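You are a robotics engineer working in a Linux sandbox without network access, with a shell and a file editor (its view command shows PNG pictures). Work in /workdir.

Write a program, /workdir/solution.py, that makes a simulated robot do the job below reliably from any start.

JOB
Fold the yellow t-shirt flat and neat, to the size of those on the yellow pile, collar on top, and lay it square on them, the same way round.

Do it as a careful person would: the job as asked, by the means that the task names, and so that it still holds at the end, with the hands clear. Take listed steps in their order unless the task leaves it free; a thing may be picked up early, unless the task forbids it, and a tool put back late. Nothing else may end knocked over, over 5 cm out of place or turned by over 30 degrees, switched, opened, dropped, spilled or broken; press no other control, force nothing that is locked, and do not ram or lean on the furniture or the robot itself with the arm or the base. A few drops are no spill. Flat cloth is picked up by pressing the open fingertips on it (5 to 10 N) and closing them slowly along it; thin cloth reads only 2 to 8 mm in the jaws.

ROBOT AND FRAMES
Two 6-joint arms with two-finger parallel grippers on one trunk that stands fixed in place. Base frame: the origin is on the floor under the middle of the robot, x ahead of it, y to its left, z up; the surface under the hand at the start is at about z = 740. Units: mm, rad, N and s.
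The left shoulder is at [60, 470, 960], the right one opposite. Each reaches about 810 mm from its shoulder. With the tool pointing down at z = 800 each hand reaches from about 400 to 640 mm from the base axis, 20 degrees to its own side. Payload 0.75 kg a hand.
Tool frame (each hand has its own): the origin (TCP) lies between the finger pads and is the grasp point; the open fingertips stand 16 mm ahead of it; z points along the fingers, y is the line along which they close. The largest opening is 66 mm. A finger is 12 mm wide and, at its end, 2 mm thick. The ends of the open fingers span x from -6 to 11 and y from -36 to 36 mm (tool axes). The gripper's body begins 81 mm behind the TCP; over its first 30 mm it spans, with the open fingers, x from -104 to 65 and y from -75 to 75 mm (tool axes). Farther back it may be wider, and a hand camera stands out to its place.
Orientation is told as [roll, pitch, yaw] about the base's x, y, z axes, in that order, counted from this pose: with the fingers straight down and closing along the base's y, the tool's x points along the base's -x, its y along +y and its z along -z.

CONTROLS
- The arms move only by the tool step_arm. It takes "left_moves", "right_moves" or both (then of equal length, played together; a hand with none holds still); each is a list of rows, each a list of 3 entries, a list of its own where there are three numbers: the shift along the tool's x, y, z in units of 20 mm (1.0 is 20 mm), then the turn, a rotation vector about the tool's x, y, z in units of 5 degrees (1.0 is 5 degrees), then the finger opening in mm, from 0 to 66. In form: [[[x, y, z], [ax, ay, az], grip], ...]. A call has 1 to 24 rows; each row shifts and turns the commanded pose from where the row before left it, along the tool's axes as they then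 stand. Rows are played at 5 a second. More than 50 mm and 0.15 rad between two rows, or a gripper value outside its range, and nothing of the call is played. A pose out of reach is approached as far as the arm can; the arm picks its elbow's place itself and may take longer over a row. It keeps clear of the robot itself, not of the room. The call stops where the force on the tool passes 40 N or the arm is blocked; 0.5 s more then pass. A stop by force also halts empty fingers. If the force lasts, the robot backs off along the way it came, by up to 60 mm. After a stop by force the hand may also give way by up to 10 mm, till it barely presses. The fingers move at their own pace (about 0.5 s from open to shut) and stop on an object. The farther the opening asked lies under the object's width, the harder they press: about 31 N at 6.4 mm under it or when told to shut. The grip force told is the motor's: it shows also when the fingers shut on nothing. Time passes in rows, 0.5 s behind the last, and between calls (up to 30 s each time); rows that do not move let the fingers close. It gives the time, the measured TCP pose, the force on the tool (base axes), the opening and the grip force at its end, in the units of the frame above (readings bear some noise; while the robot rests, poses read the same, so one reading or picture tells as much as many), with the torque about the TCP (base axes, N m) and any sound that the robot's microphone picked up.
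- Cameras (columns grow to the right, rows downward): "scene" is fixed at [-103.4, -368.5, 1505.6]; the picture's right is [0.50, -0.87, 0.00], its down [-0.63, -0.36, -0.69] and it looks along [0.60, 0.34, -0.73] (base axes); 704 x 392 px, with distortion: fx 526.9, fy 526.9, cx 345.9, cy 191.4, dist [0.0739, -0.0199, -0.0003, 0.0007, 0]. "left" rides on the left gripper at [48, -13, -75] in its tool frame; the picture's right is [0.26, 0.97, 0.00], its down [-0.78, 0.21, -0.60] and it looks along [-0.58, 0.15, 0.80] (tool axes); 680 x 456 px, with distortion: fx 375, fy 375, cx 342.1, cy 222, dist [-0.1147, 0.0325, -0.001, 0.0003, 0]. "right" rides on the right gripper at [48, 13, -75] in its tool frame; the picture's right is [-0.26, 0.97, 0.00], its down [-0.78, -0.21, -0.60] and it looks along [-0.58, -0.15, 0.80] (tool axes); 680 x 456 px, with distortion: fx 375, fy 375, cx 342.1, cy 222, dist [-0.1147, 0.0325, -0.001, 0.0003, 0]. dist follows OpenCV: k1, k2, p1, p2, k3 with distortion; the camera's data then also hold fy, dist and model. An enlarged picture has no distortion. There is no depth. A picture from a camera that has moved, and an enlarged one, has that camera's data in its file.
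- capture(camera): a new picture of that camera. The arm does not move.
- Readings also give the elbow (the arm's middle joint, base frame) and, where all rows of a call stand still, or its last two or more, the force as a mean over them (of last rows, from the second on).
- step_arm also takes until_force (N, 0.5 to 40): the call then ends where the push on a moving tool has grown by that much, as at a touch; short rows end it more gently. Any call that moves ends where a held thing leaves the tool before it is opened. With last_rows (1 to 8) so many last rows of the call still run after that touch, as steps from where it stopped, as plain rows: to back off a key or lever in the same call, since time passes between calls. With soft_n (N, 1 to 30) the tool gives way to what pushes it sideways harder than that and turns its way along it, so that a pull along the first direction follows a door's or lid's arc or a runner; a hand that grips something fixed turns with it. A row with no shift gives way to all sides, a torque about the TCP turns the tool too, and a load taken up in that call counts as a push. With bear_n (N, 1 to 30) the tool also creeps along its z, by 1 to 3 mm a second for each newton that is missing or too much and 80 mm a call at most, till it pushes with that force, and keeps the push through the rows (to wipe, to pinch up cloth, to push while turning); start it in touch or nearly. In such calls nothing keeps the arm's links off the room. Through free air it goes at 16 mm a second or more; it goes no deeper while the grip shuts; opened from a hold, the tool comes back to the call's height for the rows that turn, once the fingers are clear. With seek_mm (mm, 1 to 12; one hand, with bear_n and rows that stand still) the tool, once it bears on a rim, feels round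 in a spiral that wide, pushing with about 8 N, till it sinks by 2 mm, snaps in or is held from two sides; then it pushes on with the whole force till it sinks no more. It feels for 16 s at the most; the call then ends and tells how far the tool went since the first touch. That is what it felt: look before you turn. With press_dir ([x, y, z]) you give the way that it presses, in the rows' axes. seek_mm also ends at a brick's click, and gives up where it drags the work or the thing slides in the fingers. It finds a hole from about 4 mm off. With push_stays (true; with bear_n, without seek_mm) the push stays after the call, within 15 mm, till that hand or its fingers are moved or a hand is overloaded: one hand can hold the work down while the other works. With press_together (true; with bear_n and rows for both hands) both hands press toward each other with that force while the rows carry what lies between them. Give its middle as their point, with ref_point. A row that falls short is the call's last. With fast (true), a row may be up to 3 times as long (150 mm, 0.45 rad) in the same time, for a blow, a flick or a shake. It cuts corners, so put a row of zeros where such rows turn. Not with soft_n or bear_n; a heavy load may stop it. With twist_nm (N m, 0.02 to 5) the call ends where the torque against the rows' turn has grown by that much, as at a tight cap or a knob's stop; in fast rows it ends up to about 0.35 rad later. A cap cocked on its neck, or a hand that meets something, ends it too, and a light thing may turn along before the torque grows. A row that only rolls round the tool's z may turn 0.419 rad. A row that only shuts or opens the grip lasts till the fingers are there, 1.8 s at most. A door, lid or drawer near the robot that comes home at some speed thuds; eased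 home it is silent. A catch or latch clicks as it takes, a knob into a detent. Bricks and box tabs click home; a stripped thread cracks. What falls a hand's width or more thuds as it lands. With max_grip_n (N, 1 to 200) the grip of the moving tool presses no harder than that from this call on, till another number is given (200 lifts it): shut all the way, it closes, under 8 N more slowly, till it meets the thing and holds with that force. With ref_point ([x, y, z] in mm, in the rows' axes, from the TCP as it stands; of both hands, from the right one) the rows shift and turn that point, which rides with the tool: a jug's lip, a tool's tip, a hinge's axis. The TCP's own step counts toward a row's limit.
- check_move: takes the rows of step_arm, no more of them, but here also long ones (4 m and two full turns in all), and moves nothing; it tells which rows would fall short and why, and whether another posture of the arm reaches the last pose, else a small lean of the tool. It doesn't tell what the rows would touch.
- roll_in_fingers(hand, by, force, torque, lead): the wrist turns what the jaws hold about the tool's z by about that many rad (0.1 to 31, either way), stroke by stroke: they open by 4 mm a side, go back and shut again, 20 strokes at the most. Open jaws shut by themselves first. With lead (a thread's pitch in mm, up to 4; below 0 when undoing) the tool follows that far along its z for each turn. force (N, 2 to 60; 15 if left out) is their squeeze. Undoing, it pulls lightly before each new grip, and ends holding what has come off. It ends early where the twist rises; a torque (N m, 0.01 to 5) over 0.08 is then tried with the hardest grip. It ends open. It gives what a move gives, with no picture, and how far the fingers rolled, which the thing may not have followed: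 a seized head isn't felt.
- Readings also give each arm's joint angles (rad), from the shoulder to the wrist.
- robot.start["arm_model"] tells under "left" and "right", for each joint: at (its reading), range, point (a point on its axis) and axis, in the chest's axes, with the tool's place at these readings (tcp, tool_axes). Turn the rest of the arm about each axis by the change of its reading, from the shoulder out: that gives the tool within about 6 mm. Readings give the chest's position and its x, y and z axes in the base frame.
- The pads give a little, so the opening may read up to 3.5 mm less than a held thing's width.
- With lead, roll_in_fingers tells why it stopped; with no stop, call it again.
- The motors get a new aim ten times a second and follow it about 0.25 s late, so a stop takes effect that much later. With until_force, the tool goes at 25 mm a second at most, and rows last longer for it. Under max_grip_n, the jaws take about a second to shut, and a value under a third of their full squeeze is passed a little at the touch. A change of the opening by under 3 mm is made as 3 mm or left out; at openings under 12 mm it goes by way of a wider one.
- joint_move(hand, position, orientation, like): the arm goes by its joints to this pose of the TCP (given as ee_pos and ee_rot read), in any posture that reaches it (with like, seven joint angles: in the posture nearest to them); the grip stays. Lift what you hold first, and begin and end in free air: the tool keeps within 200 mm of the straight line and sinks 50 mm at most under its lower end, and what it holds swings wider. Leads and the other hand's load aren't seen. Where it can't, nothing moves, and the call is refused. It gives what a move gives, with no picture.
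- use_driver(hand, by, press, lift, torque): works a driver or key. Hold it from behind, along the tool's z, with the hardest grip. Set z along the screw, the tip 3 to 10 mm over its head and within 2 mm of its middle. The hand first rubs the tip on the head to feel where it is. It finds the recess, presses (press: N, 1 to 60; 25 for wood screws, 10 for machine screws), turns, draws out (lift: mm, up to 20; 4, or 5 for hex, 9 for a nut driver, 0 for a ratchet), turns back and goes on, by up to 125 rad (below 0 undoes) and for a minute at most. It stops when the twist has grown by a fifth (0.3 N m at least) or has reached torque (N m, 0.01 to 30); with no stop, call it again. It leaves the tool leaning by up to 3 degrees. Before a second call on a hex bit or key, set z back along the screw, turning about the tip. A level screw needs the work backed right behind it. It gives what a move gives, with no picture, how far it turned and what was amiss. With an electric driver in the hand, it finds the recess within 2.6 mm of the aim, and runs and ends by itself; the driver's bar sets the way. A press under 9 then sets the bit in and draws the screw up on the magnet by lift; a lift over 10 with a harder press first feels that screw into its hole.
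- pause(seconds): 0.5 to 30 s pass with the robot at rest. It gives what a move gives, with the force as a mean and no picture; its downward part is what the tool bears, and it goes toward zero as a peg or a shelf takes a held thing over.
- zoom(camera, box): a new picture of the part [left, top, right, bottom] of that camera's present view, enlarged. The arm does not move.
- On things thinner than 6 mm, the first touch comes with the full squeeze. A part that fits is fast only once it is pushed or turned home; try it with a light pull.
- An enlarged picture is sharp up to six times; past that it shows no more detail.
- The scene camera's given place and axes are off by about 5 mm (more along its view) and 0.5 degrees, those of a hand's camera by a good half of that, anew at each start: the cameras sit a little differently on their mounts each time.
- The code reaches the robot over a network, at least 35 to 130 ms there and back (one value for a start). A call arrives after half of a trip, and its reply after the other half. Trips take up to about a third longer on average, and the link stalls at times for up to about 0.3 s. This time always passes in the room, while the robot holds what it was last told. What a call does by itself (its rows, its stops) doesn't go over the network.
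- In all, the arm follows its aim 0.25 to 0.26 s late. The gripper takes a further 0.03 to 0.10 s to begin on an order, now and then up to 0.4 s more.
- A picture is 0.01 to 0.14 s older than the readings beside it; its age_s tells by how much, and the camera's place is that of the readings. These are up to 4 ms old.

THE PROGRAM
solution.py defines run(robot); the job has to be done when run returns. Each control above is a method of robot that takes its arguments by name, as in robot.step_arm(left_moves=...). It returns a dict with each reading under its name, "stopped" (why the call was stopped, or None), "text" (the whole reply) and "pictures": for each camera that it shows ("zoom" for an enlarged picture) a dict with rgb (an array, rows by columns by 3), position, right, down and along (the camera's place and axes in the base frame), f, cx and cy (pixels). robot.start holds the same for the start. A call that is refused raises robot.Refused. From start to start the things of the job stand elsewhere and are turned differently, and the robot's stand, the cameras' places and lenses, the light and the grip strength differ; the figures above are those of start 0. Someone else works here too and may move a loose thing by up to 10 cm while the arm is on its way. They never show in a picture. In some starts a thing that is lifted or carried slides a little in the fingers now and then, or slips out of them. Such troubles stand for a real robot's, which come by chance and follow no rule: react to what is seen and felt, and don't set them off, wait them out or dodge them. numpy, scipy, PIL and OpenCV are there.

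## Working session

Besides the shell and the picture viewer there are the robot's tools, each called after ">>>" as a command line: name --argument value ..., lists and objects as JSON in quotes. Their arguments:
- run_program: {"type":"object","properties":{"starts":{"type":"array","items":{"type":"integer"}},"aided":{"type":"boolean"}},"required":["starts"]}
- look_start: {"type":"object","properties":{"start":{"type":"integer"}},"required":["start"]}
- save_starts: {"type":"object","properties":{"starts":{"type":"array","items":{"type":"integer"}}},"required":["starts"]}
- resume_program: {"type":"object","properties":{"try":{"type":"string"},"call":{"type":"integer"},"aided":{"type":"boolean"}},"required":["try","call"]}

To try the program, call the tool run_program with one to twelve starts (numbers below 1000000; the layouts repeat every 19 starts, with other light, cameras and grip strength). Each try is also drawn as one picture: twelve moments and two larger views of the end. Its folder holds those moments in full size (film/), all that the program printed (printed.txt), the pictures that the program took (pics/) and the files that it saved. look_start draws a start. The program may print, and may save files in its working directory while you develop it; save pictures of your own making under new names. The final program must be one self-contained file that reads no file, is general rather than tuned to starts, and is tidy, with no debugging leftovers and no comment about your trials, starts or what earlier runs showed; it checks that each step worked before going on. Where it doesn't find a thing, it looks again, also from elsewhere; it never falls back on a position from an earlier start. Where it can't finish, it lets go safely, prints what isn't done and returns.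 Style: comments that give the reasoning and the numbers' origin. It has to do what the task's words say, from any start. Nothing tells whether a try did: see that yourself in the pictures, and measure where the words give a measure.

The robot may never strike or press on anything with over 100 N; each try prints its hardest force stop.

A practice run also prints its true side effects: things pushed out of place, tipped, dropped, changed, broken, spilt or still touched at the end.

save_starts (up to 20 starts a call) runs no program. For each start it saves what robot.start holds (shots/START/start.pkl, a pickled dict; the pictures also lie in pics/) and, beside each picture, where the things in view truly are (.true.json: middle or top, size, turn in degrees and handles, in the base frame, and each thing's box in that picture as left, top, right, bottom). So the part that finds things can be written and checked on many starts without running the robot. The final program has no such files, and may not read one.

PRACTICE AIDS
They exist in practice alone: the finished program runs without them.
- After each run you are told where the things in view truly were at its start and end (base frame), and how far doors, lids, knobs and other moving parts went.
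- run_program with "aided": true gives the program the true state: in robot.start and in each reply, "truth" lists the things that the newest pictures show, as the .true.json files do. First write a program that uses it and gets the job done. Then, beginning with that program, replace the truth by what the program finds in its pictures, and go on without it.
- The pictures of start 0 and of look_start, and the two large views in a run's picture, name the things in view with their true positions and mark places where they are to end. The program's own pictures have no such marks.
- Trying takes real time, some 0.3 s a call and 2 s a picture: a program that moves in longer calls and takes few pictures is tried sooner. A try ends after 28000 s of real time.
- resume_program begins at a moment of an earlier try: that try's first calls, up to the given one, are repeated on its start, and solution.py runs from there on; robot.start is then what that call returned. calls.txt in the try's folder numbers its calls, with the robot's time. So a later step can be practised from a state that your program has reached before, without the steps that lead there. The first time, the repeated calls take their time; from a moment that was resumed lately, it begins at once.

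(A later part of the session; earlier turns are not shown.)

View /workdir/pics/a.jpg

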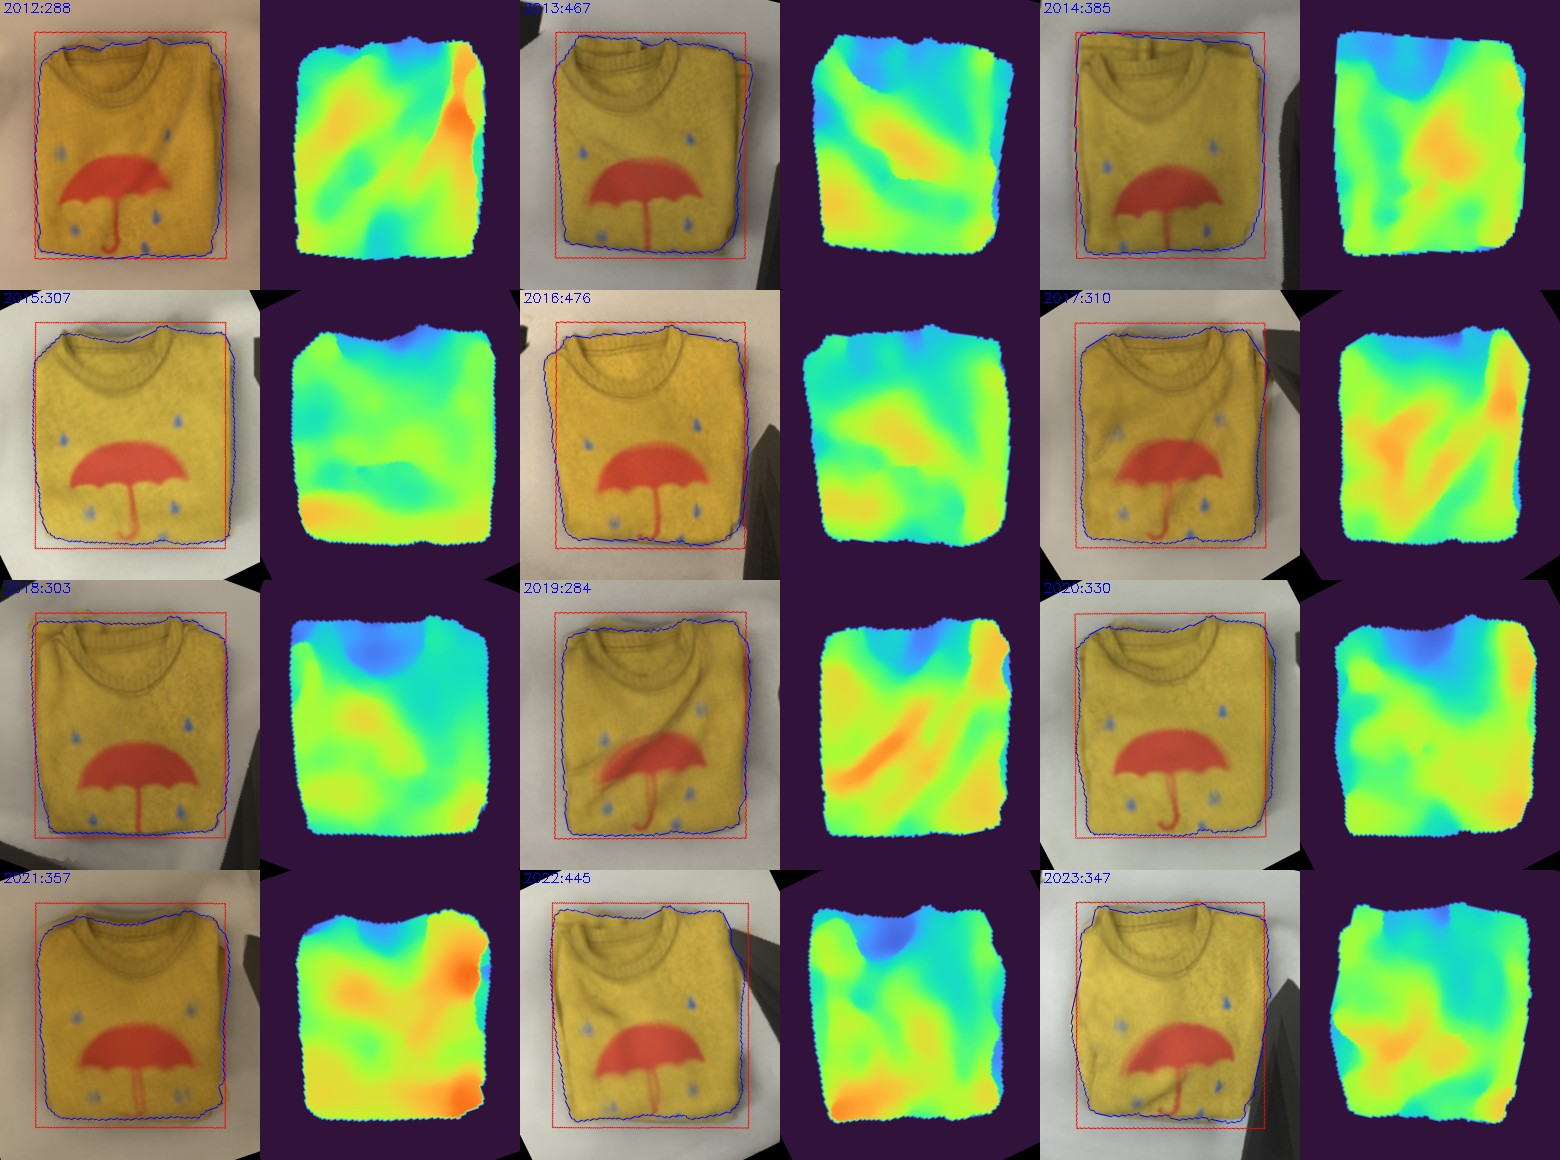

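```bash
cd /workdir && ls && ls src dev old && wc -l src/* solution.py && cat src/f_job.py
```

```text
dev
mk.sh
old
pics
runs
shots
solution.py
src
start0
dev:
big.py
c2.pkl
cache.py
cache2.py
cal1.py
col.py
common.py
crop.py
crops.py
dbg.py
e1.py
e2.py
e3.py
ends.py
evfit.py
evside.py
f1.py
f2.py
fake.py
film.py
final.py
g1.py
g2.py
g3.py
g4.py
g5.py
h1.py
k1.py
lg.sh
lib0.py
m0.pkl
m3.pkl
m6.pkl
masks.pkl
meas.py
mv.py
off.py
offjob.py
pk.py
plans.py
rect.py
runway.py
seam.py
seq.py
sheet.py
show.py
slide.py
some.py
st.py
stages.py
state.py
sub.py
tops.py
tows.py
unused.py
vis.py
which.py
x1.py

old:
solution_050.py
solution_055.py
solution_059.py
src1
src_024
src_032
src_036
src_046
src_049
src_055
src_a

src:
a_motion.py
b_camera.py
c_top.py
d_shirt.py
e_work.py
f_job.py
g_run.py
   502 src/a_motion.py
   180 src/b_camera.py
    86 src/c_top.py
   155 src/d_shirt.py
   213 src/e_work.py
   539 src/f_job.py
    12 src/g_run.py
  1677 solution.py
  3364 total


# ----------------------------------------------------------------- the job

FAR = 605.0   # the farthest x at which both hands can lay cloth down
MOVES = 100   # the job takes about a dozen, so there is room to begin anew several times


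def tip_grab(cloth, tip, depth=14):
    inward = cloth.inward(tip)
    return Grab(tip + depth * inward, across(inward))


def towing(start, goal, hitch):
    """The frames that a packet passes from start to goal, towed by its point `hitch`.

    Sliding on its whole underside, it trails like a cart whose axle lies
    behind its middle by (radius of gyration) squared over the hitch's distance.
    """
    axle = -hitch * (start.size @ start.size / 12) / (hitch @ hitch)
    first, last = start.place(axle), goal.place(axle)
    handle = unit(hitch) * length(last - first) / 3
    controls = np.array([first, first + start.way(handle), last - goal.way(handle), last])
    curve, shares = BPoly(controls[:, None], [0, 1]), np.linspace(0, 1, 13)
    ups = direction(heading(curve(shares, 1)) - heading(hitch))
    return [Frame(point - Frame(point, up).way(axle), up, start.size) for point, up in zip(curve(shares), ups)]


def hitches(size):
    """Points by a packet's right edge where a pinch takes all layers, each with its way outward.

    The surer one is in the corner of the fold; the other keeps well behind where the hem ends.
    """
    rims = [(-size / 2, unit([-1, -1])), (size / 2 * (1, -1) - (55, 0), unit([0, -1]))]
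    return [(rim - 17 * outward, outward) for rim, outward in rims]


def check_rectangle(cloth, box, size, name, slack=0):
    """The task's measures, less a little for the cameras: size within 25 mm, nothing sticking out by 15."""
    up, left = box.axes
    bulges = []
    for outward, along, (depth, breadth) in ((left, up, box.size[::-1]), (-left, up, box.size[::-1]),
                                             (-up, left, box.size)):
        rims = [cloth.rim(box.origin + share * breadth * along, outward) for share in np.linspace(-0.35, 0.35, 9)]
        bulges.append(depth / 2 - np.median((rims - box.origin) @ outward))
    log("  RECT", name, box.origin, np.degrees(heading(box.up)).round(), box.size, "bulges", np.array(bulges),
        "fill", round(cloth.area / np.prod(box.size), 2), "lump", round(cloth.lump, 1),
        "print", box.local(cloth.red.mean(0)) - (box.size[0] / 2, 0) if len(cloth.red) else "")
    require(np.all(np.abs(box.size - size) < 22 + slack), f"{name} is not of the right size")
    require(max(bulges) < 14 + slack, f"something sticks out of {name}")


class Job(Worker):
    """The steps of the job. Each one first checks that the shirt lies as it needs it."""

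    def __init__(self, robot):
        super().__init__(robot)
        # Four views of the table's middle, so that the fingers hide nothing.
        self.table_stops = [{arm: (x, y * arm.side - 30, 520) for arm in self.arms}
                            for x, y in ((500, 125), (400, 190))]
        self.more_stops = [{self.left: (330, 60, 560), self.right: (520, -400, 520)}]
        self.steps = [self.spread, self.fold_first_side, self.fold_second_side, self.turn_strip,
                      self.fold_in_half, self.slide_to_runway, self.tow_onto_pile, self.tidy_up]
        self.due = 1           # the shirt may lie open already
        self.blind_moves = 0   # hangs in a row by unknown points of the shirt
        self.side_moves = 0    # hangs in a row by a sleeve and a hem corner
        self.mishaps = 0       # interrupted moves in a row

    def work(self):
        """Look, and take the step that is due or else the last one before it that fits."""
        tried = []
        for _ in range(MOVES):
            try:
                shirt = self.see_shirt()
            except Interrupted as trouble:
                print(f"Looking again: {trouble}.")
                self.withdraw()
                shirt = self.see_shirt()
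            # Aim well within the task's 25 mm, but do not pull the shirt about for the last few.
            if self.lies_on_pile(shirt, (0.52, 0.56, 0.62, 0.7, 0.8, 0.92)[tried[-5:].count(self.tidy_up)]):
                return
            for step in self.steps[self.due::-1]:
                try:
                    require(step == self.spread or tried[-6:] != [step] * 6, "six tries of this step were in vain")
                    step(shirt)
                    self.mishaps = 0
                except (Untidy, Unreachable) as trouble:
                    log("  NOT", step.__name__, trouble)
                    if self.steps.index(step) == self.due > 1 and not self.mishaps:
                        print(f"Going back: {trouble}.")
                    continue
                except Interrupted as trouble:
                    print(f"Looking again: {trouble}.")
                    self.mishaps += 1
                break
            log("  DID", step.__name__)
            tried.append(step)
            self.due = self.steps.index(step) + 1
        raise GiveUp("the shirt does not lie neatly folded on the pile")

    # Looking

    def yellow_things(self, top, least_area=8000):
        return pieces(top.cloth & (MAP[..., 1] < self.room.left + 15), least_area)

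    def prepare(self):
        """Calibrate the arms on the shirt's weave, then find the table's edges and the pile."""
        views = []
        for stops in (self.table_stops, self.more_stops):
            views += self.views_from(stops)
            centres = [places(mask).mean(0) for view in views
                       for mask in self.yellow_things(TopView([view], 30), 5000)]
            # Both hands' cameras must get near it, so it has to lie between the arms.
            centres = [centre for centre in centres if abs(centre[1]) < 270]
            if centres and self.calibrate(above(np.median(centres, axis=0), 22), views) > 0.6:
                break
        else:
            raise GiveUp("the shirt was not seen well enough to calibrate the arms; it is not folded")
        room = self.room
        for x in (440, 330, 550):
            views += self.views_from([{self.right: (x, y, 500)} for y in (-330, -450)])
            top = TopView(views)
            room.near, room.far, room.left, room.right = top.table_edges()
            things = [Cloth(mask, top.red, top.relief(mask)) for mask in self.yellow_things(top)]
            if len(things) >= 2:
                break
        else:
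            raise GiveUp("the shirt and the yellow pile were not both found; the shirt is not folded")
        # The pile is the one that fills its rectangle and shows the whole print.
        pile = max(things, key=lambda thing: thing.area / np.prod(thing.box(AHEAD[:2]).size) + 0.2 * thing.print_share)
        room.pile, room.pile_height = pile.box(AHEAD[:2]), np.median(pile.heights)
        self.see_pile()

    def shirt_mask(self, top):
        """The cloth that holds the shirt, if any, and whether the pile is a part of it."""
        footprint = self.room.pile.outside(MAP[..., :2]) < 0
        things = [(mask, np.mean(mask[footprint]) > 0.1) for mask in self.yellow_things(top)]
        return min(things, key=lambda thing: thing[1], default=(None, False))

    def see_shirt(self):
        for stops in (self.table_stops, self.more_stops + self.table_stops):
            top = self.look(stops)
            self.scene = self.scene_colours()
            mask, joined = self.shirt_mask(top)
            points = self.room.pile.corners() if mask is None else places(mask)
            x, y = points.mean(0)
            if joined or x > 540 or y < -200:   # at the rim of those views
                if length(points - (x, y)).max() < 260:   # the close views hold all of it
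                    top = self.look_closely((x, y), self.room.pile_height + 15 if joined else 10)
                else:
                    top = TopView(top.views + self.look_closely((x, y), 3).views)
                    self.top = top
                mask, joined = self.shirt_mask(top)
            if mask is not None:
                heights = top.relief(mask)
                for part in self.without_pile(mask, heights) if joined else [mask]:
                    return Cloth(part, top.red, heights, top.views)
        raise GiveUp("the shirt is no longer to be seen; it is not folded and on the pile")

    def without_pile(self, mask, heights):
        """Where it touches the pile, the shirt is what rises over the pile's top or lies beyond it."""
        mask = mask & ((heights > self.room.pile_height + 10) | (self.room.pile.outside(MAP[..., :2]) > 12))
        return pieces(cv2.morphologyEx(np.uint8(ndimage.binary_fill_holes(mask)), cv2.MORPH_OPEN, disc(8)), 12000)

    def see_pile(self):
        """Measure the pile's top shirt. Its print lies toward the end without the collar."""
        room = self.room
        footprint = room.pile.outside(MAP[..., :2]) < 0
        for aside in ((0, 0), (-50, 50), (-50, -50)):
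            top = self.look_closely(room.pile.origin + aside, room.pile_height - 5)
            mask = max(self.yellow_things(top), key=lambda mask: mask[footprint].sum(), default=footprint)
            heights = top.relief(mask)
            level = cv2.morphologyEx(np.uint8(mask & (heights > 0.65 * room.pile_height)), cv2.MORPH_OPEN, disc(10))
            for part in pieces(ndimage.binary_fill_holes(level), 20000):
                shirt = Cloth(part, top.red, heights)
                frame = shirt.box(AHEAD[:2])
                long_way = frame.axes[np.argmax(frame.size)]
                if shirt.print_share > 0.3:
                    room.pile = shirt.box(long_way * np.sign(long_way @ (frame.origin - shirt.red.mean(0))))
                    room.pile.size += 7   # its rounded edges reach a little beyond the level top
                    room.pile_height = np.median(shirt.heights)
                    return
        raise Interrupted("the pile's top was not made out")

    # Spreading

    def spread(self, shirt):
        """Hang the shirt by ever better points until it lies flat, face up, collar to the left.

        Hung by any tip, a true corner sinks lowest. Hung by both of these,
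        one half falls open and shows a sleeve and the hem corner below it.
        Hung by those two, the whole shirt opens.
        """
        flanks = self.open_flanks(shirt)
        depths = (14, 22, 32) if self.side_moves < 5 and self.mishaps < 2 else ()   # a deeper pinch needs less reach
        for depth, (sleeve, hem, side) in itertools.product(depths, flanks):
            if unit(sleeve - hem)[1] > -0.3:   # or else the arms would cross
                with suppress(Unreachable):
                    return self.hang_by_side(shirt, sleeve, hem, side, depth)
        drawn_out = self.blind_moves in (1, 2) and np.ptp(shirt.edge, axis=0).sum() > 480
        if drawn_out and not flanks and self.mishaps < 2:
            with suppress(Unreachable):
                return self.hang_by_ends(shirt, again=self.blind_moves == 2)
        # It opens best from a sleeve. Of a mere heap, take what sticks out most on the far side, where there is room.
        rim = sorted(shirt.edge, key=lambda tip: -length(tip - shirt.centre) - 0.3 * tip[0])[::25]
        tips = [sleeve for sleeve, _, _ in flanks] + rim[:1] * (self.blind_moves < 2) + shirt.tips() + rim[1:]
        return self.drag_out(shirt, np.roll(tips, -(self.mishaps // 3), axis=0))

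    @staticmethod
    def side_corners(shirt, shape, side):
        return (shirt.corner(shape.place(SLEEVE, side), shape.way((0.4, 1), side)),
                shirt.corner(shape.place(HEM, side), shape.way((-1, 1), side)))

    def open_flanks(self, shirt):
        """The sides that the outline shows, then those whose corners lie near their places in the flat shape."""
        if shirt.area < 0.5 * FLAT_AREA:
            return []
        shape, flanks = shirt.flat_shape, shirt.flanks()
        if shirt.agreement(shape.place(dotted(SHAPE))) > 0.3:
            for side in (1, -1):
                sleeve, hem = self.side_corners(shirt, shape, side)
                misses = length(np.array([sleeve, hem]) - shape.place([SLEEVE, HEM], side))
                if np.all(misses < (80, 45)) and 295 < length(sleeve - hem) < 375:
                    flanks.append((sleeve, hem, side))
        return flanks

    def drag_out(self, shirt, tips):
        """Hang the shirt by one tip and draw it out across the table, tip to the left."""
        near = max(300, self.room.near + 50)

        def option(tip, share):
            grab = tip_grab(shirt, tip)
            twist = share * wrap(np.radians(130) - heading(grab.spot - shirt.centre))
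            return [grab], [Station([(*grab.spot, 300)]), Station([(600, -210, 470)], twist / 2),
                            Station([(near / 2 + 290, -40, 210)], twist), Station([(near, 110, 12)], twist)]

        self.blind_moves = self.side_moves = 0
        self.move_cloth(option(tip, share) for tip in tips for share in (1, 0.5, 0))
        self.blind_moves = 1

    def hang_by_ends(self, shirt, again):
        """Hang it by its two ends or, if that has not opened it, by one and what then hung lowest."""
        edge = shirt.edge[::2]
        ends = edge[list(np.unravel_index(length(edge[:, None] - edge).argmax(), (len(edge),) * 2))]
        right, left = sorted(ends, key=lambda end: end @ (-0.3, 1))
        if again:
            right = edge[np.argmax(np.abs((edge - left) @ across(unit(right - left))) + 0.3 * length(edge - left))]
        grabs = [tip_grab(shirt, left), tip_grab(shirt, right)]
        # Ends that lie far apart are taut already, and the tufts in the jaws take up cloth.
        span = 0.86 * length(grabs[0].spot - grabs[1].spot) + 42
        near, left = max(295, self.room.near + 40), self.room.left - max(60, 245 - span / 2)
        near_gap, far_gap = self.room.pile.outside(np.array([(near, left - span), (FAR, left - span)]))
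        self.hang_and_lay(grabs, span, 390 if again else 340, far_gap > min(near_gap, 25), near, left)
        self.blind_moves += 1

    def hang_by_side(self, shirt, sleeve, hem, side, depth):
        """Laid back the way it came up, the shirt keeps its face; laid the other way, it turns over."""
< truncated lines 358-402 >
... shirt does not lie open, face up and with its collar to the left")
        # Small tucks fall out as it hangs, so the checks ease with each try to shake them out.
        require(shirt.near_edge.query(shape.place(HEM, -1))[0] < 26 + self.side_moves,
                "the far hem corner is tucked under")
        require(shirt.agreement(shape.place(dotted([(412, 0), NECK, (398, 100)]), -1), 20 + 2 * self.side_moves) > 0.65,
                "the far shoulder is out of place")
        out = shape.way((0, -1))
        shoulder, hem = self.widths / 2 + ROLL + (11, 0)   # the pinch leaves a small pleat in the shoulder
        neck = shirt.corner(shape.place(NECK, -1), shape.up, 25)
        corner = self.side_corners(shirt, shape, -1)[1]
        if length(corner - shape.place(HEM, -1)) > 22:   # it is tucked under
            corner = shape.place(HEM, -1)
        spots = [shirt.rim(neck + (shoulder - NECK[1]) * out, shape.up, 18),
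                 shirt.rim(corner + (hem - HEM[1]) * out, -shape.up, 14)]
        self.blind_moves = self.side_moves = 0
        # The hem's pinch is the wider one, so that it takes the back layer along with the front.
        grabs = [Grab(spot, out, opening) for spot, opening in zip(spots, (38, 52))]
        self.hang_and_lay(grabs, span=385, height=335,
                          away=False, near=max(265, self.room.near + 22), left=min(165, self.room.left - 55))

    def fold_second_side(self, shirt):
        """Carry the far sleeve and hem corner over to their mirror places."""
        rows = np.linspace(*np.percentile(shirt.points[:, 1], [8, 88]), 15)
        crease = np.array([shirt.rim(np.array([400, y]), -AHEAD[:2]) for y in rows])
        up = unit([np.polyfit(crease[:, 1], crease[:, 0], 1)[0], 1])
        out = -across(up)
        shape = Frame(shirt.rim(crease.mean(0) + self.widths.mean() / 2 * out, -up), up)
        sleeve = shirt.corner(shape.place(SLEEVE, -1), shape.way((0.2, -1)), 60)
        hem = self.side_corners(shirt, shape, -1)[1]
        misses = length(np.array([sleeve, hem]) - shape.place([SLEEVE, HEM], -1))
        log("  first side lump", shirt.lump, np.ptp(crease @ out), misses, shape.local(np.array([sleeve, hem])).ravel())
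        require(shirt.print_share < 0.15 and np.ptp(crease @ out) < 18 and np.all(misses < (40, 30)),
                "the first side's fold is not straight and flat")
        grabs = [Grab(tip_grab(shirt, sleeve, 18).spot, out), Grab(hem + 14 * up - 13 * out, out)]
        # This fold rolls back by 6 mm. If the first has left the collar off the middle, follow it a little.
        neck = shirt.corner(shape.place(NECK, -1), up)
        widths = self.widths - 6 + (np.clip(0.35 * (neck - shape.place(NECK, -1)) @ out, -6, 6), 0)
        flaps = [(grab.spot - crease.mean(0)) @ out - width for grab, width in zip(grabs, widths)]

        def at(share, rise, **more):   # the tuft in the jaws takes up 15 mm of each flap
            return Station([(*(grab.spot - share * (2 * flap - 2 * ROLL - 15) * out - 4 * up), 14 + rise * flap)
                            for grab, flap in zip(grabs, flaps)], step=25, **more)

        way = [at(0.2, 0.4), at(0.5, 0.55), at(0.8, 0.35), at(1, 0, lean=0.8 * out, care=1)]
        self.move_cloth([(grabs, way)], comb=-40 * out)

    def neat_strip(self, shirt):
        strip = shirt.box(unit([-1, 1]))
        strip = shirt.box(strip.axes[np.argmax(strip.size)] * np.sign(strip.axes[np.argmax(strip.size)] @ (-1, 1)))
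        require(shirt.print_share < 0.15, "the strip does not lie face down")
        check_rectangle(shirt, strip, (NECK[0] + 8, self.widths[0]), "the strip", slack=6)
        return strip

    def turn_strip(self, shirt):
        """Turn the collar toward the robot, so that each hand meets a shoulder from its own side."""
        strip = self.neat_strip(shirt)
        goal = np.array([max(255, self.room.near + 5) + strip.size[0] / 2, 0])
        twists = np.linspace(0, angle_from(strip.up, -AHEAD[:2]), 7)
        frames = [Frame(origin, direction(heading(strip.up) + twist))
                  for origin, twist in zip(np.linspace(strip.origin, goal, 7), twists)]

        def option(points):
            return ([Grab(strip.place(point), strip.axes[1], 64, PRESSED / 2) for point in points],
                    [Station([(*frame.place(point), PRESSED / 2) for point in points], twist, care=2, pressing=True)
                     for frame, twist in zip(frames[1:], twists[1:])])

        self.slide_cloth(option([(135, 0), (-back, 0)]) for back in (110, 90, 70))

    def fold_in_half(self, shirt):
        """Roll the shoulders over to the hem, which brings the front and the collar on top.

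        The hands stay low, so that the sleeves never hang and slump. They keep the
        shoulders taut and roll with them, or the collar would stay curled back.
        """
        strip = self.neat_strip(shirt)
        up, left = strip.axes
        require(up[0] < -0.95, "the strip's collar is not toward the robot")
        sides = (-left, left)
        edges = [shirt.rim(strip.place((strip.size[0] / 2 - 45, 0)), side, 14) for side in sides]
        grabs = [Grab(shirt.rim(edge, up, 11), unit(up + 1.3 * side), 36, 3) for edge, side in zip(edges, sides)]

        def at(ahead, aside, height, wring, step):
            twist = aside / 200
            middle = (grabs[0].spot + grabs[1].spot) / 2
            ends = np.array([(*(grab.spot - middle + 4 * side), 0) for grab, side in zip(grabs, sides)])
            tips = ends @ about(UP, twist).T + (*(middle + ahead * up + aside * sides[0]), 0)
            tips[:, 2] = height
            return Station(tips, twist, care=0.3, step=step, wring=2.5 * wring, cant=0.85)

        def way(short):
            # The fold moves half as far as the hands, and its roll adds 13 mm to the packet.
            # Of the hands' way, 86 mm are saved by the tufts, the roll and the hem's creeping nearer.
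            end = 86 + short - 2 * (self.room.pile.size[0] - 13)
            # The upper half ends to the left, since the tow will draw it some 14 mm to the right.
            return [at(-0.16 * end, 0, 80, 0.15, 25), at(0.3 * end, -30, 85, 0.45, 30),
                    at(0.8 * end, -55, 70, 0.85, 30), at(0.97 * end, 31, 42, 1, 20), at(end, 12, 32, 1, 20)]

        self.move_cloth((grabs, way(short)) for short in (0, 15))

    # Stacking

    def rough_packet(self, shirt):
        """The folded shirt's rectangle. Its collar points ahead at first and is then turned as the pile lies."""
        require(shirt.print_share > 0.6, "the packet does not lie face up")
        packet = shirt.box(AHEAD[:2] + self.room.pile.up)
        require(np.all(np.abs(packet.size - self.room.pile.size) < 45), "the packet has lost its shape")
        return packet

    def neat_packet(self, shirt):
        packet = self.rough_packet(shirt)
        check_rectangle(shirt, packet, self.room.pile.size, "the packet")
        collar = packet.local(shirt.red.mean(0)) + (NECK[0] - PRINT[0], 0)
        require(np.all(np.abs(collar - (packet.size[0] / 2, 0)) < 32), "the collar is not in the middle of its end")
        require(shirt.lump < 25, "the packet is not smooth")
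        return packet

    def lies_apart(self, shirt):
        return self.room.pile.outside(shirt.edge).min() > 0

    def has_room(self, packet, gap):
        """On the table, clear of the walls and by that gap of the pile."""
        room, corners = self.room, packet.corners()
        return (np.all((corners > (room.near - 20, room.right + 20)) & (corners < (room.far - 20, room.left)))
                and room.pile.outside(dotted(corners[[0, 1, 2, 3, 0]])).min() > gap)

    def runways(self, size):
        """Places from which a hitch leads the packet onto the pile, the straightest first."""
        pile = self.room.pile
        (corner, _), (side, _) = hitches(size)
        courses = [(bend, corner, bend) for bend in range(0, 46, 5)]
        courses += [(bend + 15, side, -bend) for bend in range(0, 46, 5)]
        for _, hitch, bend in sorted(courses, key=lambda course: course[0]):
            up = direction(heading(pile.up) + np.radians(bend))
            bearing = direction(heading(pile.way(-hitch)) + 0.65 * np.radians(bend))
            packets = (Frame(pile.origin + distance * bearing, up, size) for distance in range(250, 400, 10))
            packet = next((packet for packet in packets if self.has_room(packet, 35)), None)
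            if packet and length(packet.origin - self.right.shoulder[:2]) < 690:   # the reach for pressing
                yield packet

    def slideways(self, packet):
        """For each runway, the frames that lead to it: round the pile by way of a stop, turning all along."""
        for goal in self.runways(packet.size):
            stops = [(packet.origin + goal.origin) / 2, *grid((400, -200), (660, 20), 30, 0)[..., :2].reshape(-1, 2)]
            stops.sort(key=lambda stop: length(stop - packet.origin) ** 2 + length(stop - goal.origin) ** 2)
            for stop in stops:
                track = np.r_[dotted([packet.origin, stop, goal.origin], 45), [goal.origin]]
                ups = direction(heading(packet.up) + np.linspace(0, angle_from(packet.up, goal.up), len(track)))
                frames = [Frame(spot, up, packet.size) for spot, up in zip(track[1:], ups[1:])]
                if all(self.has_room(frame, 15) for frame in frames):
                    yield frames
                    break

    def slide_to_runway(self, shirt):
        packet = self.neat_packet(shirt)
        require(self.lies_apart(shirt), "the packet has stopped on the pile's edge")
        self.see_pile()

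        # Pressed nearer to its fold, it can be pushed farther.
        self.slide_cloth(([Grab(packet.place((-back, 0)), packet.axes[1], 64, PRESSED)],
                          [Station([(*frame.place((-back, 0)), PRESSED)], angle_from(packet.up, frame.up),
                                   care=2, pressing=True) for frame in frames])
                         for frames in self.slideways(packet) for back in (0, 25, 45))

    def tow_onto_pile(self, shirt):
        """Only the right arm reaches the pile, and a packet that hung from one hand would fall open."""
        if self.lies_apart(shirt):
            packet = self.neat_packet(shirt)
            self.see_pile()
        else:   # it has slipped from the fingers on the way up
            packet = self.rough_packet(shirt)
        pile = self.room.pile
        course = pile.origin - packet.origin
        hitch, outward = max(hitches(packet.size), key=lambda hitch: unit(packet.way(hitch[0])) @ course)
        require(50 < length(course) < 430 and all(abs(angle_from(frame.way(hitch), course)) < 0.6
                                                  for frame in (packet, pile)), "the packet does not point at the pile")
        outward = packet.way(outward)
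        spot = shirt.rim(packet.place(hitch), outward, 19 + 4 * min(self.mishaps, 2))
        hitch = packet.local(spot - 10 * outward)   # the pinch gathers up this much of it
        # Stretched by the pull and lagging in the bend, it would end 7 mm too far back and 2 degrees askew.
        # It is drawn 5 mm too far, since strokes back to the left also bring its two halves into line.
        frames = towing(packet, Frame(pile.place((7, -5)), pile.way(direction(-0.035))), hitch)[1:]
        spots = np.array([frame.place(hitch) for frame in frames])
        # The hitch rides high over the pile, so that the edges beside it clear the pile's.
        heights = np.minimum(self.room.ground(spot, 0) + 20 + 1.5 * length(spots - spot),
                             self.room.pile_height + np.minimum(20 + 0.6 * length(spots - spots[-1]), 82))
        draw([spots], closed=False)
        way = [Station([(*place, height)], angle_from(packet.up, frame.up), step=22)
               for frame, place, height in zip(frames, spots, heights)]
        self.move_cloth([([Grab(spot, outward, 56 + 5 * min(self.mishaps, 2), PRESSED - 3, 4.5)], way)], exact=True)

    def faults(self, shirt, packet):
        """The faults of the packet on the pile, as shares of what is allowed, each with the move that mends it."""
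        pile = self.room.pile
        return {self.square_up: np.abs(pile.local(packet.corners()) - pile.local(pile.corners())).max() / 25,
                self.pat_down: shirt.lump / 20,
                self.stroke_back: shirt.ledge(packet) / 17}

    def tidy_up(self, shirt):
        packet, pile = self.rough_packet(shirt), self.room.pile
        require(length(pile.origin - packet.origin) < 60 and abs(angle_from(packet.up, pile.up)) < 0.5,
                "the packet has not arrived on the pile")
        faults = self.faults(shirt, packet)
        max(faults, key=faults.get)(shirt, packet)

    def stroke(self, spot, line, shift, twist=0.0):
        """Press the packet on the pile with both fingertips along a line, and move them."""
        goal = Station([(*(spot + shift), self.room.ground(spot, 60) + PRESSED)], twist, care=2, pressing=True)
        self.slide_cloth([([Grab(spot, line, 50, PRESSED)], [goal])])

    def square_up(self, _, packet):
        """Draw the packet into line by its leading part; twisted about its middle, it would wrinkle."""
        pile = self.room.pile
        shift, twist = pile.origin - packet.origin, angle_from(packet.up, pile.up)
        # A pull turns it by (shift) x (lever) / (radius of gyration) squared.
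        lever = np.clip(twist * (packet.size @ packet.size / 12) / max(length(shift), 1), -70, 70)
        spot = Frame(packet.origin, unit(shift)).place((np.sqrt(75 ** 2 - lever ** 2), -lever))
        pull = pile.place(packet.local(spot)) - spot
        self.stroke(spot, across(spot - packet.origin), pull + GIVE * unit(pull), twist)

    def pat_down(self, shirt, packet):
        """A lump is a loose arch of cloth: press it and stroke it toward the side."""
        inner = packet.size / 2 - (45, 25)   # both fingertips stay on the packet
        point = np.clip(packet.local(shirt.peak), -inner, inner)
        self.stroke(packet.place(point), packet.up, packet.way((0, GIVE * np.sign(point[1]))))

    def stroke_back(self, shirt, packet):
        """Drawn to the right, the upper half has run ahead of the lower."""
        self.stroke(packet.place((40, 35)), packet.up, packet.way((0, np.clip(0.7 * shirt.ledge(packet), 9, 18))))

    def lies_on_pile(self, shirt, tolerance):
        if length(shirt.centre - self.room.pile.origin) > 50:
            return False
        try:
            packet = self.neat_packet(shirt)
        except Untidy:
            return False
        log("  STACK off", self.room.pile.local(packet.origin), np.degrees(angle_from(self.room.pile.up, packet.up)).round(1), "corners", (25*self.faults(shirt, packet)[self.square_up]).round(1), "ledge", shirt.ledge(packet))
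        return max(self.faults(shirt, packet).values()) < tolerance
```

```bash
cd /workdir && cat dev/stages.py dev/meas.py dev/off.py dev/big.py dev/ends.py dev/sub.py
```

```text
import sys; a=sys.argv; sys.argv=a[:1]; __name__='x'; exec(open('/workdir/dev/off.py').read())
R=[]
def tile(vs,C,H,b,w,h,hh,base=0):
    uv=np.stack(np.meshgrid(np.arange(h/2,-h/2,-1.0),np.arange(w/2,-w/2,-1.0),indexing='ij'),-1); xy=b.place(uv)
    im=mosaic(vs,hh,low=b.origin-260,high=b.origin+260)[...,::-1].copy(); im=cv2.remap(im,np.float32((xy-b.origin+260)[...,::-1]),None,1)
    hm=cv2.remap(np.float32((H-base)*C.mask),np.float32(to_cells(xy)),None,1); hm=cv2.applyColorMap(np.uint8(np.clip(hm/55,0,1)*255),cv2.COLORMAP_TURBO)
    t=np.hstack([im,hm]); return cv2.resize(t,(t.shape[1]*235//h,235),interpolation=cv2.INTER_AREA)
for r in sum([sorted(glob.glob('/workdir/runs/'+x+'*')) for x in a[1:]],[]):
    V,looks=load(r); S=[]
    for n,vs in looks[::-1]:
        top=TopView(vs); m=[m for m in pieces(top.cloth&(MAP[...,1]<190),25000) if places(m)[:,1].mean()>-300]
        if not m: continue
        H=top.relief(m[0]); C=Cloth(m[0],top.red,H); b=C.box(AHEAD[:2]); strip=b.size.max()>380
        S.append(tile(vs,C,H,b,230,470 if strip else 260,8 if strip else 20))
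        if strip: break
    t=np.hstack([S[-1],S[-2],S[0]]); cv2.putText(t,r.split('start')[-1],(3,12),0,0.45,(255,0,0),1); R.append(t)
cv2.imwrite('/workdir/pics/a.jpg',np.vstack(R),[1,90])
import sys; a=sys.argv; sys.argv=a[:1]; __name__='x'; exec(open('/workdir/dev/off.py').read())
T=[]; ALL=a[1]=='all'
for r in sum([sorted(glob.glob('/workdir/runs/'+x+'*')) for x in a[2:]],[]):
    V,looks=load(r); J=Job.__new__(Job); J.room=room=Room()
    first=[i for i,(n,v) in enumerate(V) if v is None][0]
    G=[]  # groups of close views
    sc=[i for i,(n,v) in enumerate(V) if n in [l[0] for l in looks]]
    for i in sc:
        g=V[i+1:i+5]
        if len(g)==4 and all(v and v.arm.name=='right' for _,v in g): G.append((V[i][0],[v for _,v in g]))
    pv=[v for _,v in V[first-8:first-4]]; top=TopView(pv,35); m=min(J.yellow_things(top,25000),key=lambda m:places(m)[:,1].mean()); P=Cloth(m,top.red,top.relief(m))
    room.pile,room.pile_height=P.box(AHEAD[:2]),np.median(P.heights); J.look_closely=lambda s,h:TopView(pv,h); J.see_pile(); pile=room.pile
    for n,vs in G if ALL else G[-1:]:
        top=TopView(vs,room.pile_height+15); mask,joined=J.shirt_mask(top)
        if not joined: continue
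        H=top.relief(mask); parts=J.without_pile(mask,H)
        if not parts: continue
        C=Cloth(parts[0],top.red,H); b=C.box(AHEAD[:2]+pile.up); out=[]; log=lambda *x:out.append(x)
        try: J.neat_packet(C); why=''
        except Untidy as e: why=str(e)
        miss=np.abs(pile.local(b.corners())-pile.local(pile.corners())).max()
        print(r.split('start')[-1],n,'pile',pile.size.round(),'size',b.size.round(),'off',pile.local(b.origin).round(),'turn %.0f'%np.degrees(angle_from(pile.up,b.up)),'miss %.0f'%miss,'bulge %.0f'%(max(out[0][6]) if out else -1),'lump %.0f'%C.lump,'H',(np.percentile(C.heights,[50,96])-room.pile_height-5).round(),'print',(b.local(C.red.mean(0))-(b.size[0]/2-144,0)).round(),why)
        pickle.dump((C.mask,top.red,H,b,pile,room.pile_height) if 0 else (C.mask,top.red,H,vars(b),vars(pile),room.pile_height),open('/tmp/pk_%s_%d.pkl'%(r.split('start')[-1],n),'wb'))
        hh=room.pile_height+22; im=mosaic(vs,hh,low=pile.origin-170,high=pile.origin+170)[:340,:340,::-1].copy(); px=lambda p:np.int32(np.round((p-pile.origin+170)[:,::-1]))
        cv2.polylines(im,[px(pile.corners())],True,(0,0,255),1); cv2.polylines(im,[px(C.edge)],True,(255,0,0),1)
        M=cv2.getRotationMatrix2D((170,170),180-np.degrees(heading(pile.up)),1.0); im=cv2.warpAffine(im,M,(340,340))[25:-25,40:-40]
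        hm=cv2.remap(np.float32((H-room.pile_height-5)*C.mask),np.float32(to_cells(grid(pile.origin-170,pile.origin+170,1,0)[:340,:340,:2])),None,1); hm=cv2.applyColorMap(np.uint8(np.clip(hm/55,0,1)*255),cv2.COLORMAP_TURBO); hm=cv2.warpAffine(hm,M,(340,340))[25:-25,40:-40]
        t=np.hstack([im,hm]); cv2.putText(t,r.split('start')[-1]+':%d'%n,(3,12),0,0.45,(255,0,0),1); T.append(t)
cols=3
while len(T)%cols: T.append(T[0]*0)
cv2.imwrite('/workdir/pics/a.jpg',np.vstack([np.hstack(T[i:i+cols]) for i in range(0,len(T),cols)]),[1,90])
# offline top views of a clean run
import sys,glob,json,cv2,numpy as np,pickle,os
src=''.join(open(f).read() for f in sorted(glob.glob('/workdir/src/*.py'))); exec(src)
log=lambda *a:None; draw=lambda *a,**k:None
d=open('/workdir/dev/dbg.py').read(); exec(d[d.index('def mosaic'):d.index('NSAVE=')])
def load(r):
    st={'chest position':[0,0,960.1],'arm_model':{h:{'point':[[60,470*g,0]]*3+[[60,470*g,305.9]]*2+[[360,470*g,305.9]]*2,'tcp':[559.8,470*g,305.9]} for h,g in(('left',1),('right',-1))}}
    for h in HANDS: st.update({h+'_ee_rot':[0,0,0],h+'_ee_pos':[400,0,1000],h+'_force':[0,0,0],h+'_gripper_width':66})
    arms={h:Arm(h,st) for h in HANDS}; V=[]
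    for p in sorted(glob.glob(r+'/pics/*.png'),key=lambda p:int(p.split('/')[-1].split('_')[0])):
        n,h=p.split('/')[-1][:-4].split('_'); n=int(n)
        if n==0: continue
        j=json.load(open(p[:-4]+'.json')); j['rgb']=cv2.imread(p)[...,::-1]
        if h=='scene': V.append((n,None)); continue
        a=arms[h]; g=a.side; M=np.column_stack([[0.26*g,0.97,0],[-0.78,0.21*g,-0.6],[-0.58,0.15*g,0.8]]); u,_,w=np.linalg.svd(M); M=u@w
        C=np.column_stack([j['right'],j['down'],j['along']]); u,_,w=np.linalg.svd(C); ax=u@w@M.T
        a.motors=(np.array(j['position'])-ax@[48,-13*g,-91],ax); V.append((n,View(j,a)))
    A=list(arms.values())
    if os.path.exists(r+'/off.pkl'):
        for a,(o,m) in zip(A,pickle.load(open(r+'/off.pkl','rb'))): a.offset,a.mount=o,m
    else:
        fit_offsets(A,[v for n,v in V if v][:20]); pickle.dump([(a.offset,a.mount) for a in A],open(r+'/off.pkl','wb'))
    for n,v in V:
        if v: v.correct()
    looks=[(V[i][0],[v for _,v in V[i-4:i]]) for i in range(4,len(V)) if V[i][1] is None and all(v for _,v in V[i-4:i]) and V[i-2][1].arm.name=='left']
    return V,looks
if __name__=='__main__':
    T=[]
    for r in sys.argv[3:]:
        V,looks=load('/workdir/runs/'+r)
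        for n,vs in looks:
            t=np.ascontiguousarray(mosaic(vs,low=(170,-420),high=(760,240),cell=660/int(sys.argv[2]))[::-1,::-1,::-1]); cv2.putText(t,str(n),(3,12),0,0.45,(255,0,0),1); T.append(t)
    cols=int(sys.argv[1])
    while len(T)%cols: T.append(T[0]*0)
    cv2.imwrite('/workdir/pics/a.jpg',np.vstack([np.hstack(T[i:i+cols]) for i in range(0,len(T),cols)]),[1,88])
import sys; a=sys.argv; sys.argv=a[:1]; __name__='x'; exec(open('/workdir/dev/off.py').read())
T=[]
for k in a[2:]:
    V,looks=load(f'/workdir/runs/{a[1]}_start{k}'); vs=[v for _,v in V[-4:]]
    fs=sorted(glob.glob(f'/tmp/pk_{k}_*.pkl'),key=lambda f:int(f[:-4].split('_')[-1])); L=[]
    for f in fs:
        m,red,H,b,p,h=pickle.load(open(f,'rb')); b,p=Frame(**b),Frame(**p); C=Cloth(m,red,H); L.append(round(C.ledge(b)))
    print(k,'ledge',L)
    uv=np.stack(np.meshgrid(np.arange(130,-130,-.5),np.arange(130,-130,-.5),indexing='ij'),-1); xy=p.place(uv)
    e=p.place((30,90)); v=min(vs,key=lambda v:abs((v.position[:2]-e)@p.axes[1]))
    im=v.sample(v.rgb,np.dstack([xy,np.full(xy.shape[:2],TABLE_Z+h+22)]))[...,::-1].copy()
    im=np.uint8(np.clip((im/ np.percentile(im,99))**1.3*255,0,255))
    cv2.polylines(im,[np.int32((130-p.local(p.corners())[:,::-1])*2)],True,(0,0,255),1)
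    for y in range(100,500,80):
        for x in range(20,140,20): cv2.line(im,(x,y),(x,y+5),(255,0,0),1)
    cv2.putText(im,k,(3,12),0,0.45,(255,0,0),1); T.append(im)
while len(T)%3: T.append(T[0]*0)
cv2.imwrite('/workdir/pics/a.jpg',np.vstack([np.hstack(T[i:i+3]) for i in range(0,len(T),3)]),[1,90])
import sys,glob,cv2,numpy as np
run=sys.argv[1]; which=[int(x) for x in sys.argv[2].split(',')]; cell=int(sys.argv[3]); cols=int(sys.argv[4]); sel=sys.argv[5].split(',') if len(sys.argv)>5 else None
T=[]
for r in sorted(glob.glob('/workdir/runs/%s*'%run),key=lambda r:(len(r),r)):
    n=r.split('start')[-1]
    if sel and n not in sel: continue
    P=sorted(glob.glob(r+'/pics/*_right.png'),key=lambda p:int(p.split('/')[-1].split('_')[0]))
    for w in which:
        im=cv2.imread(P[-w]); h=cv2.cvtColor(im,cv2.COLOR_BGR2HSV); m=np.uint8((h[...,0]>18)&(h[...,0]<35)&(h[...,1]>135)&(h[...,2]>60))
        m=cv2.morphologyEx(m,cv2.MORPH_OPEN,np.ones((5,5))); k,l,s,c=cv2.connectedComponentsWithStats(m); i=1+s[1:,4].argmax(); x,y,a,b=s[i,:4]
        R=max(a,b)/2+14; M=np.float32([[cell/2/R,0,cell/2-(x+a/2)*cell/2/R],[0,cell/2/R,cell/2-(y+b/2)*cell/2/R]])
        t=np.ascontiguousarray(cv2.warpAffine(im,M,(cell,cell),flags=cv2.INTER_CUBIC)[::-1,::-1]); cv2.putText(t,n,(3,14),0,0.5,(255,0,0),1); T.append(t)
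while len(T)%cols: T.append(T[0]*0)
cv2.imwrite('/workdir/pics/a.jpg',np.vstack([np.hstack(T[i:i+cols]) for i in range(0,len(T),cols)]),[1,90])
A='src/a_motion.py'; B='src/b_camera.py'; C='src/c_top.py'; D='src/d_shirt.py'; W='src/e_work.py'; F='src/f_job.py'
def sub(f,a,b,c=1):
    s=open(f).read(); assert a in s,(f,a); open(f,'w').write(s.replace(a,b,c))
def block(f,a,z,b):
    s=open(f).read(); i=s.index(a); j=s.index(z,i) if z else len(s); open(f,'w').write(s[:i]+b+s[j:])
```

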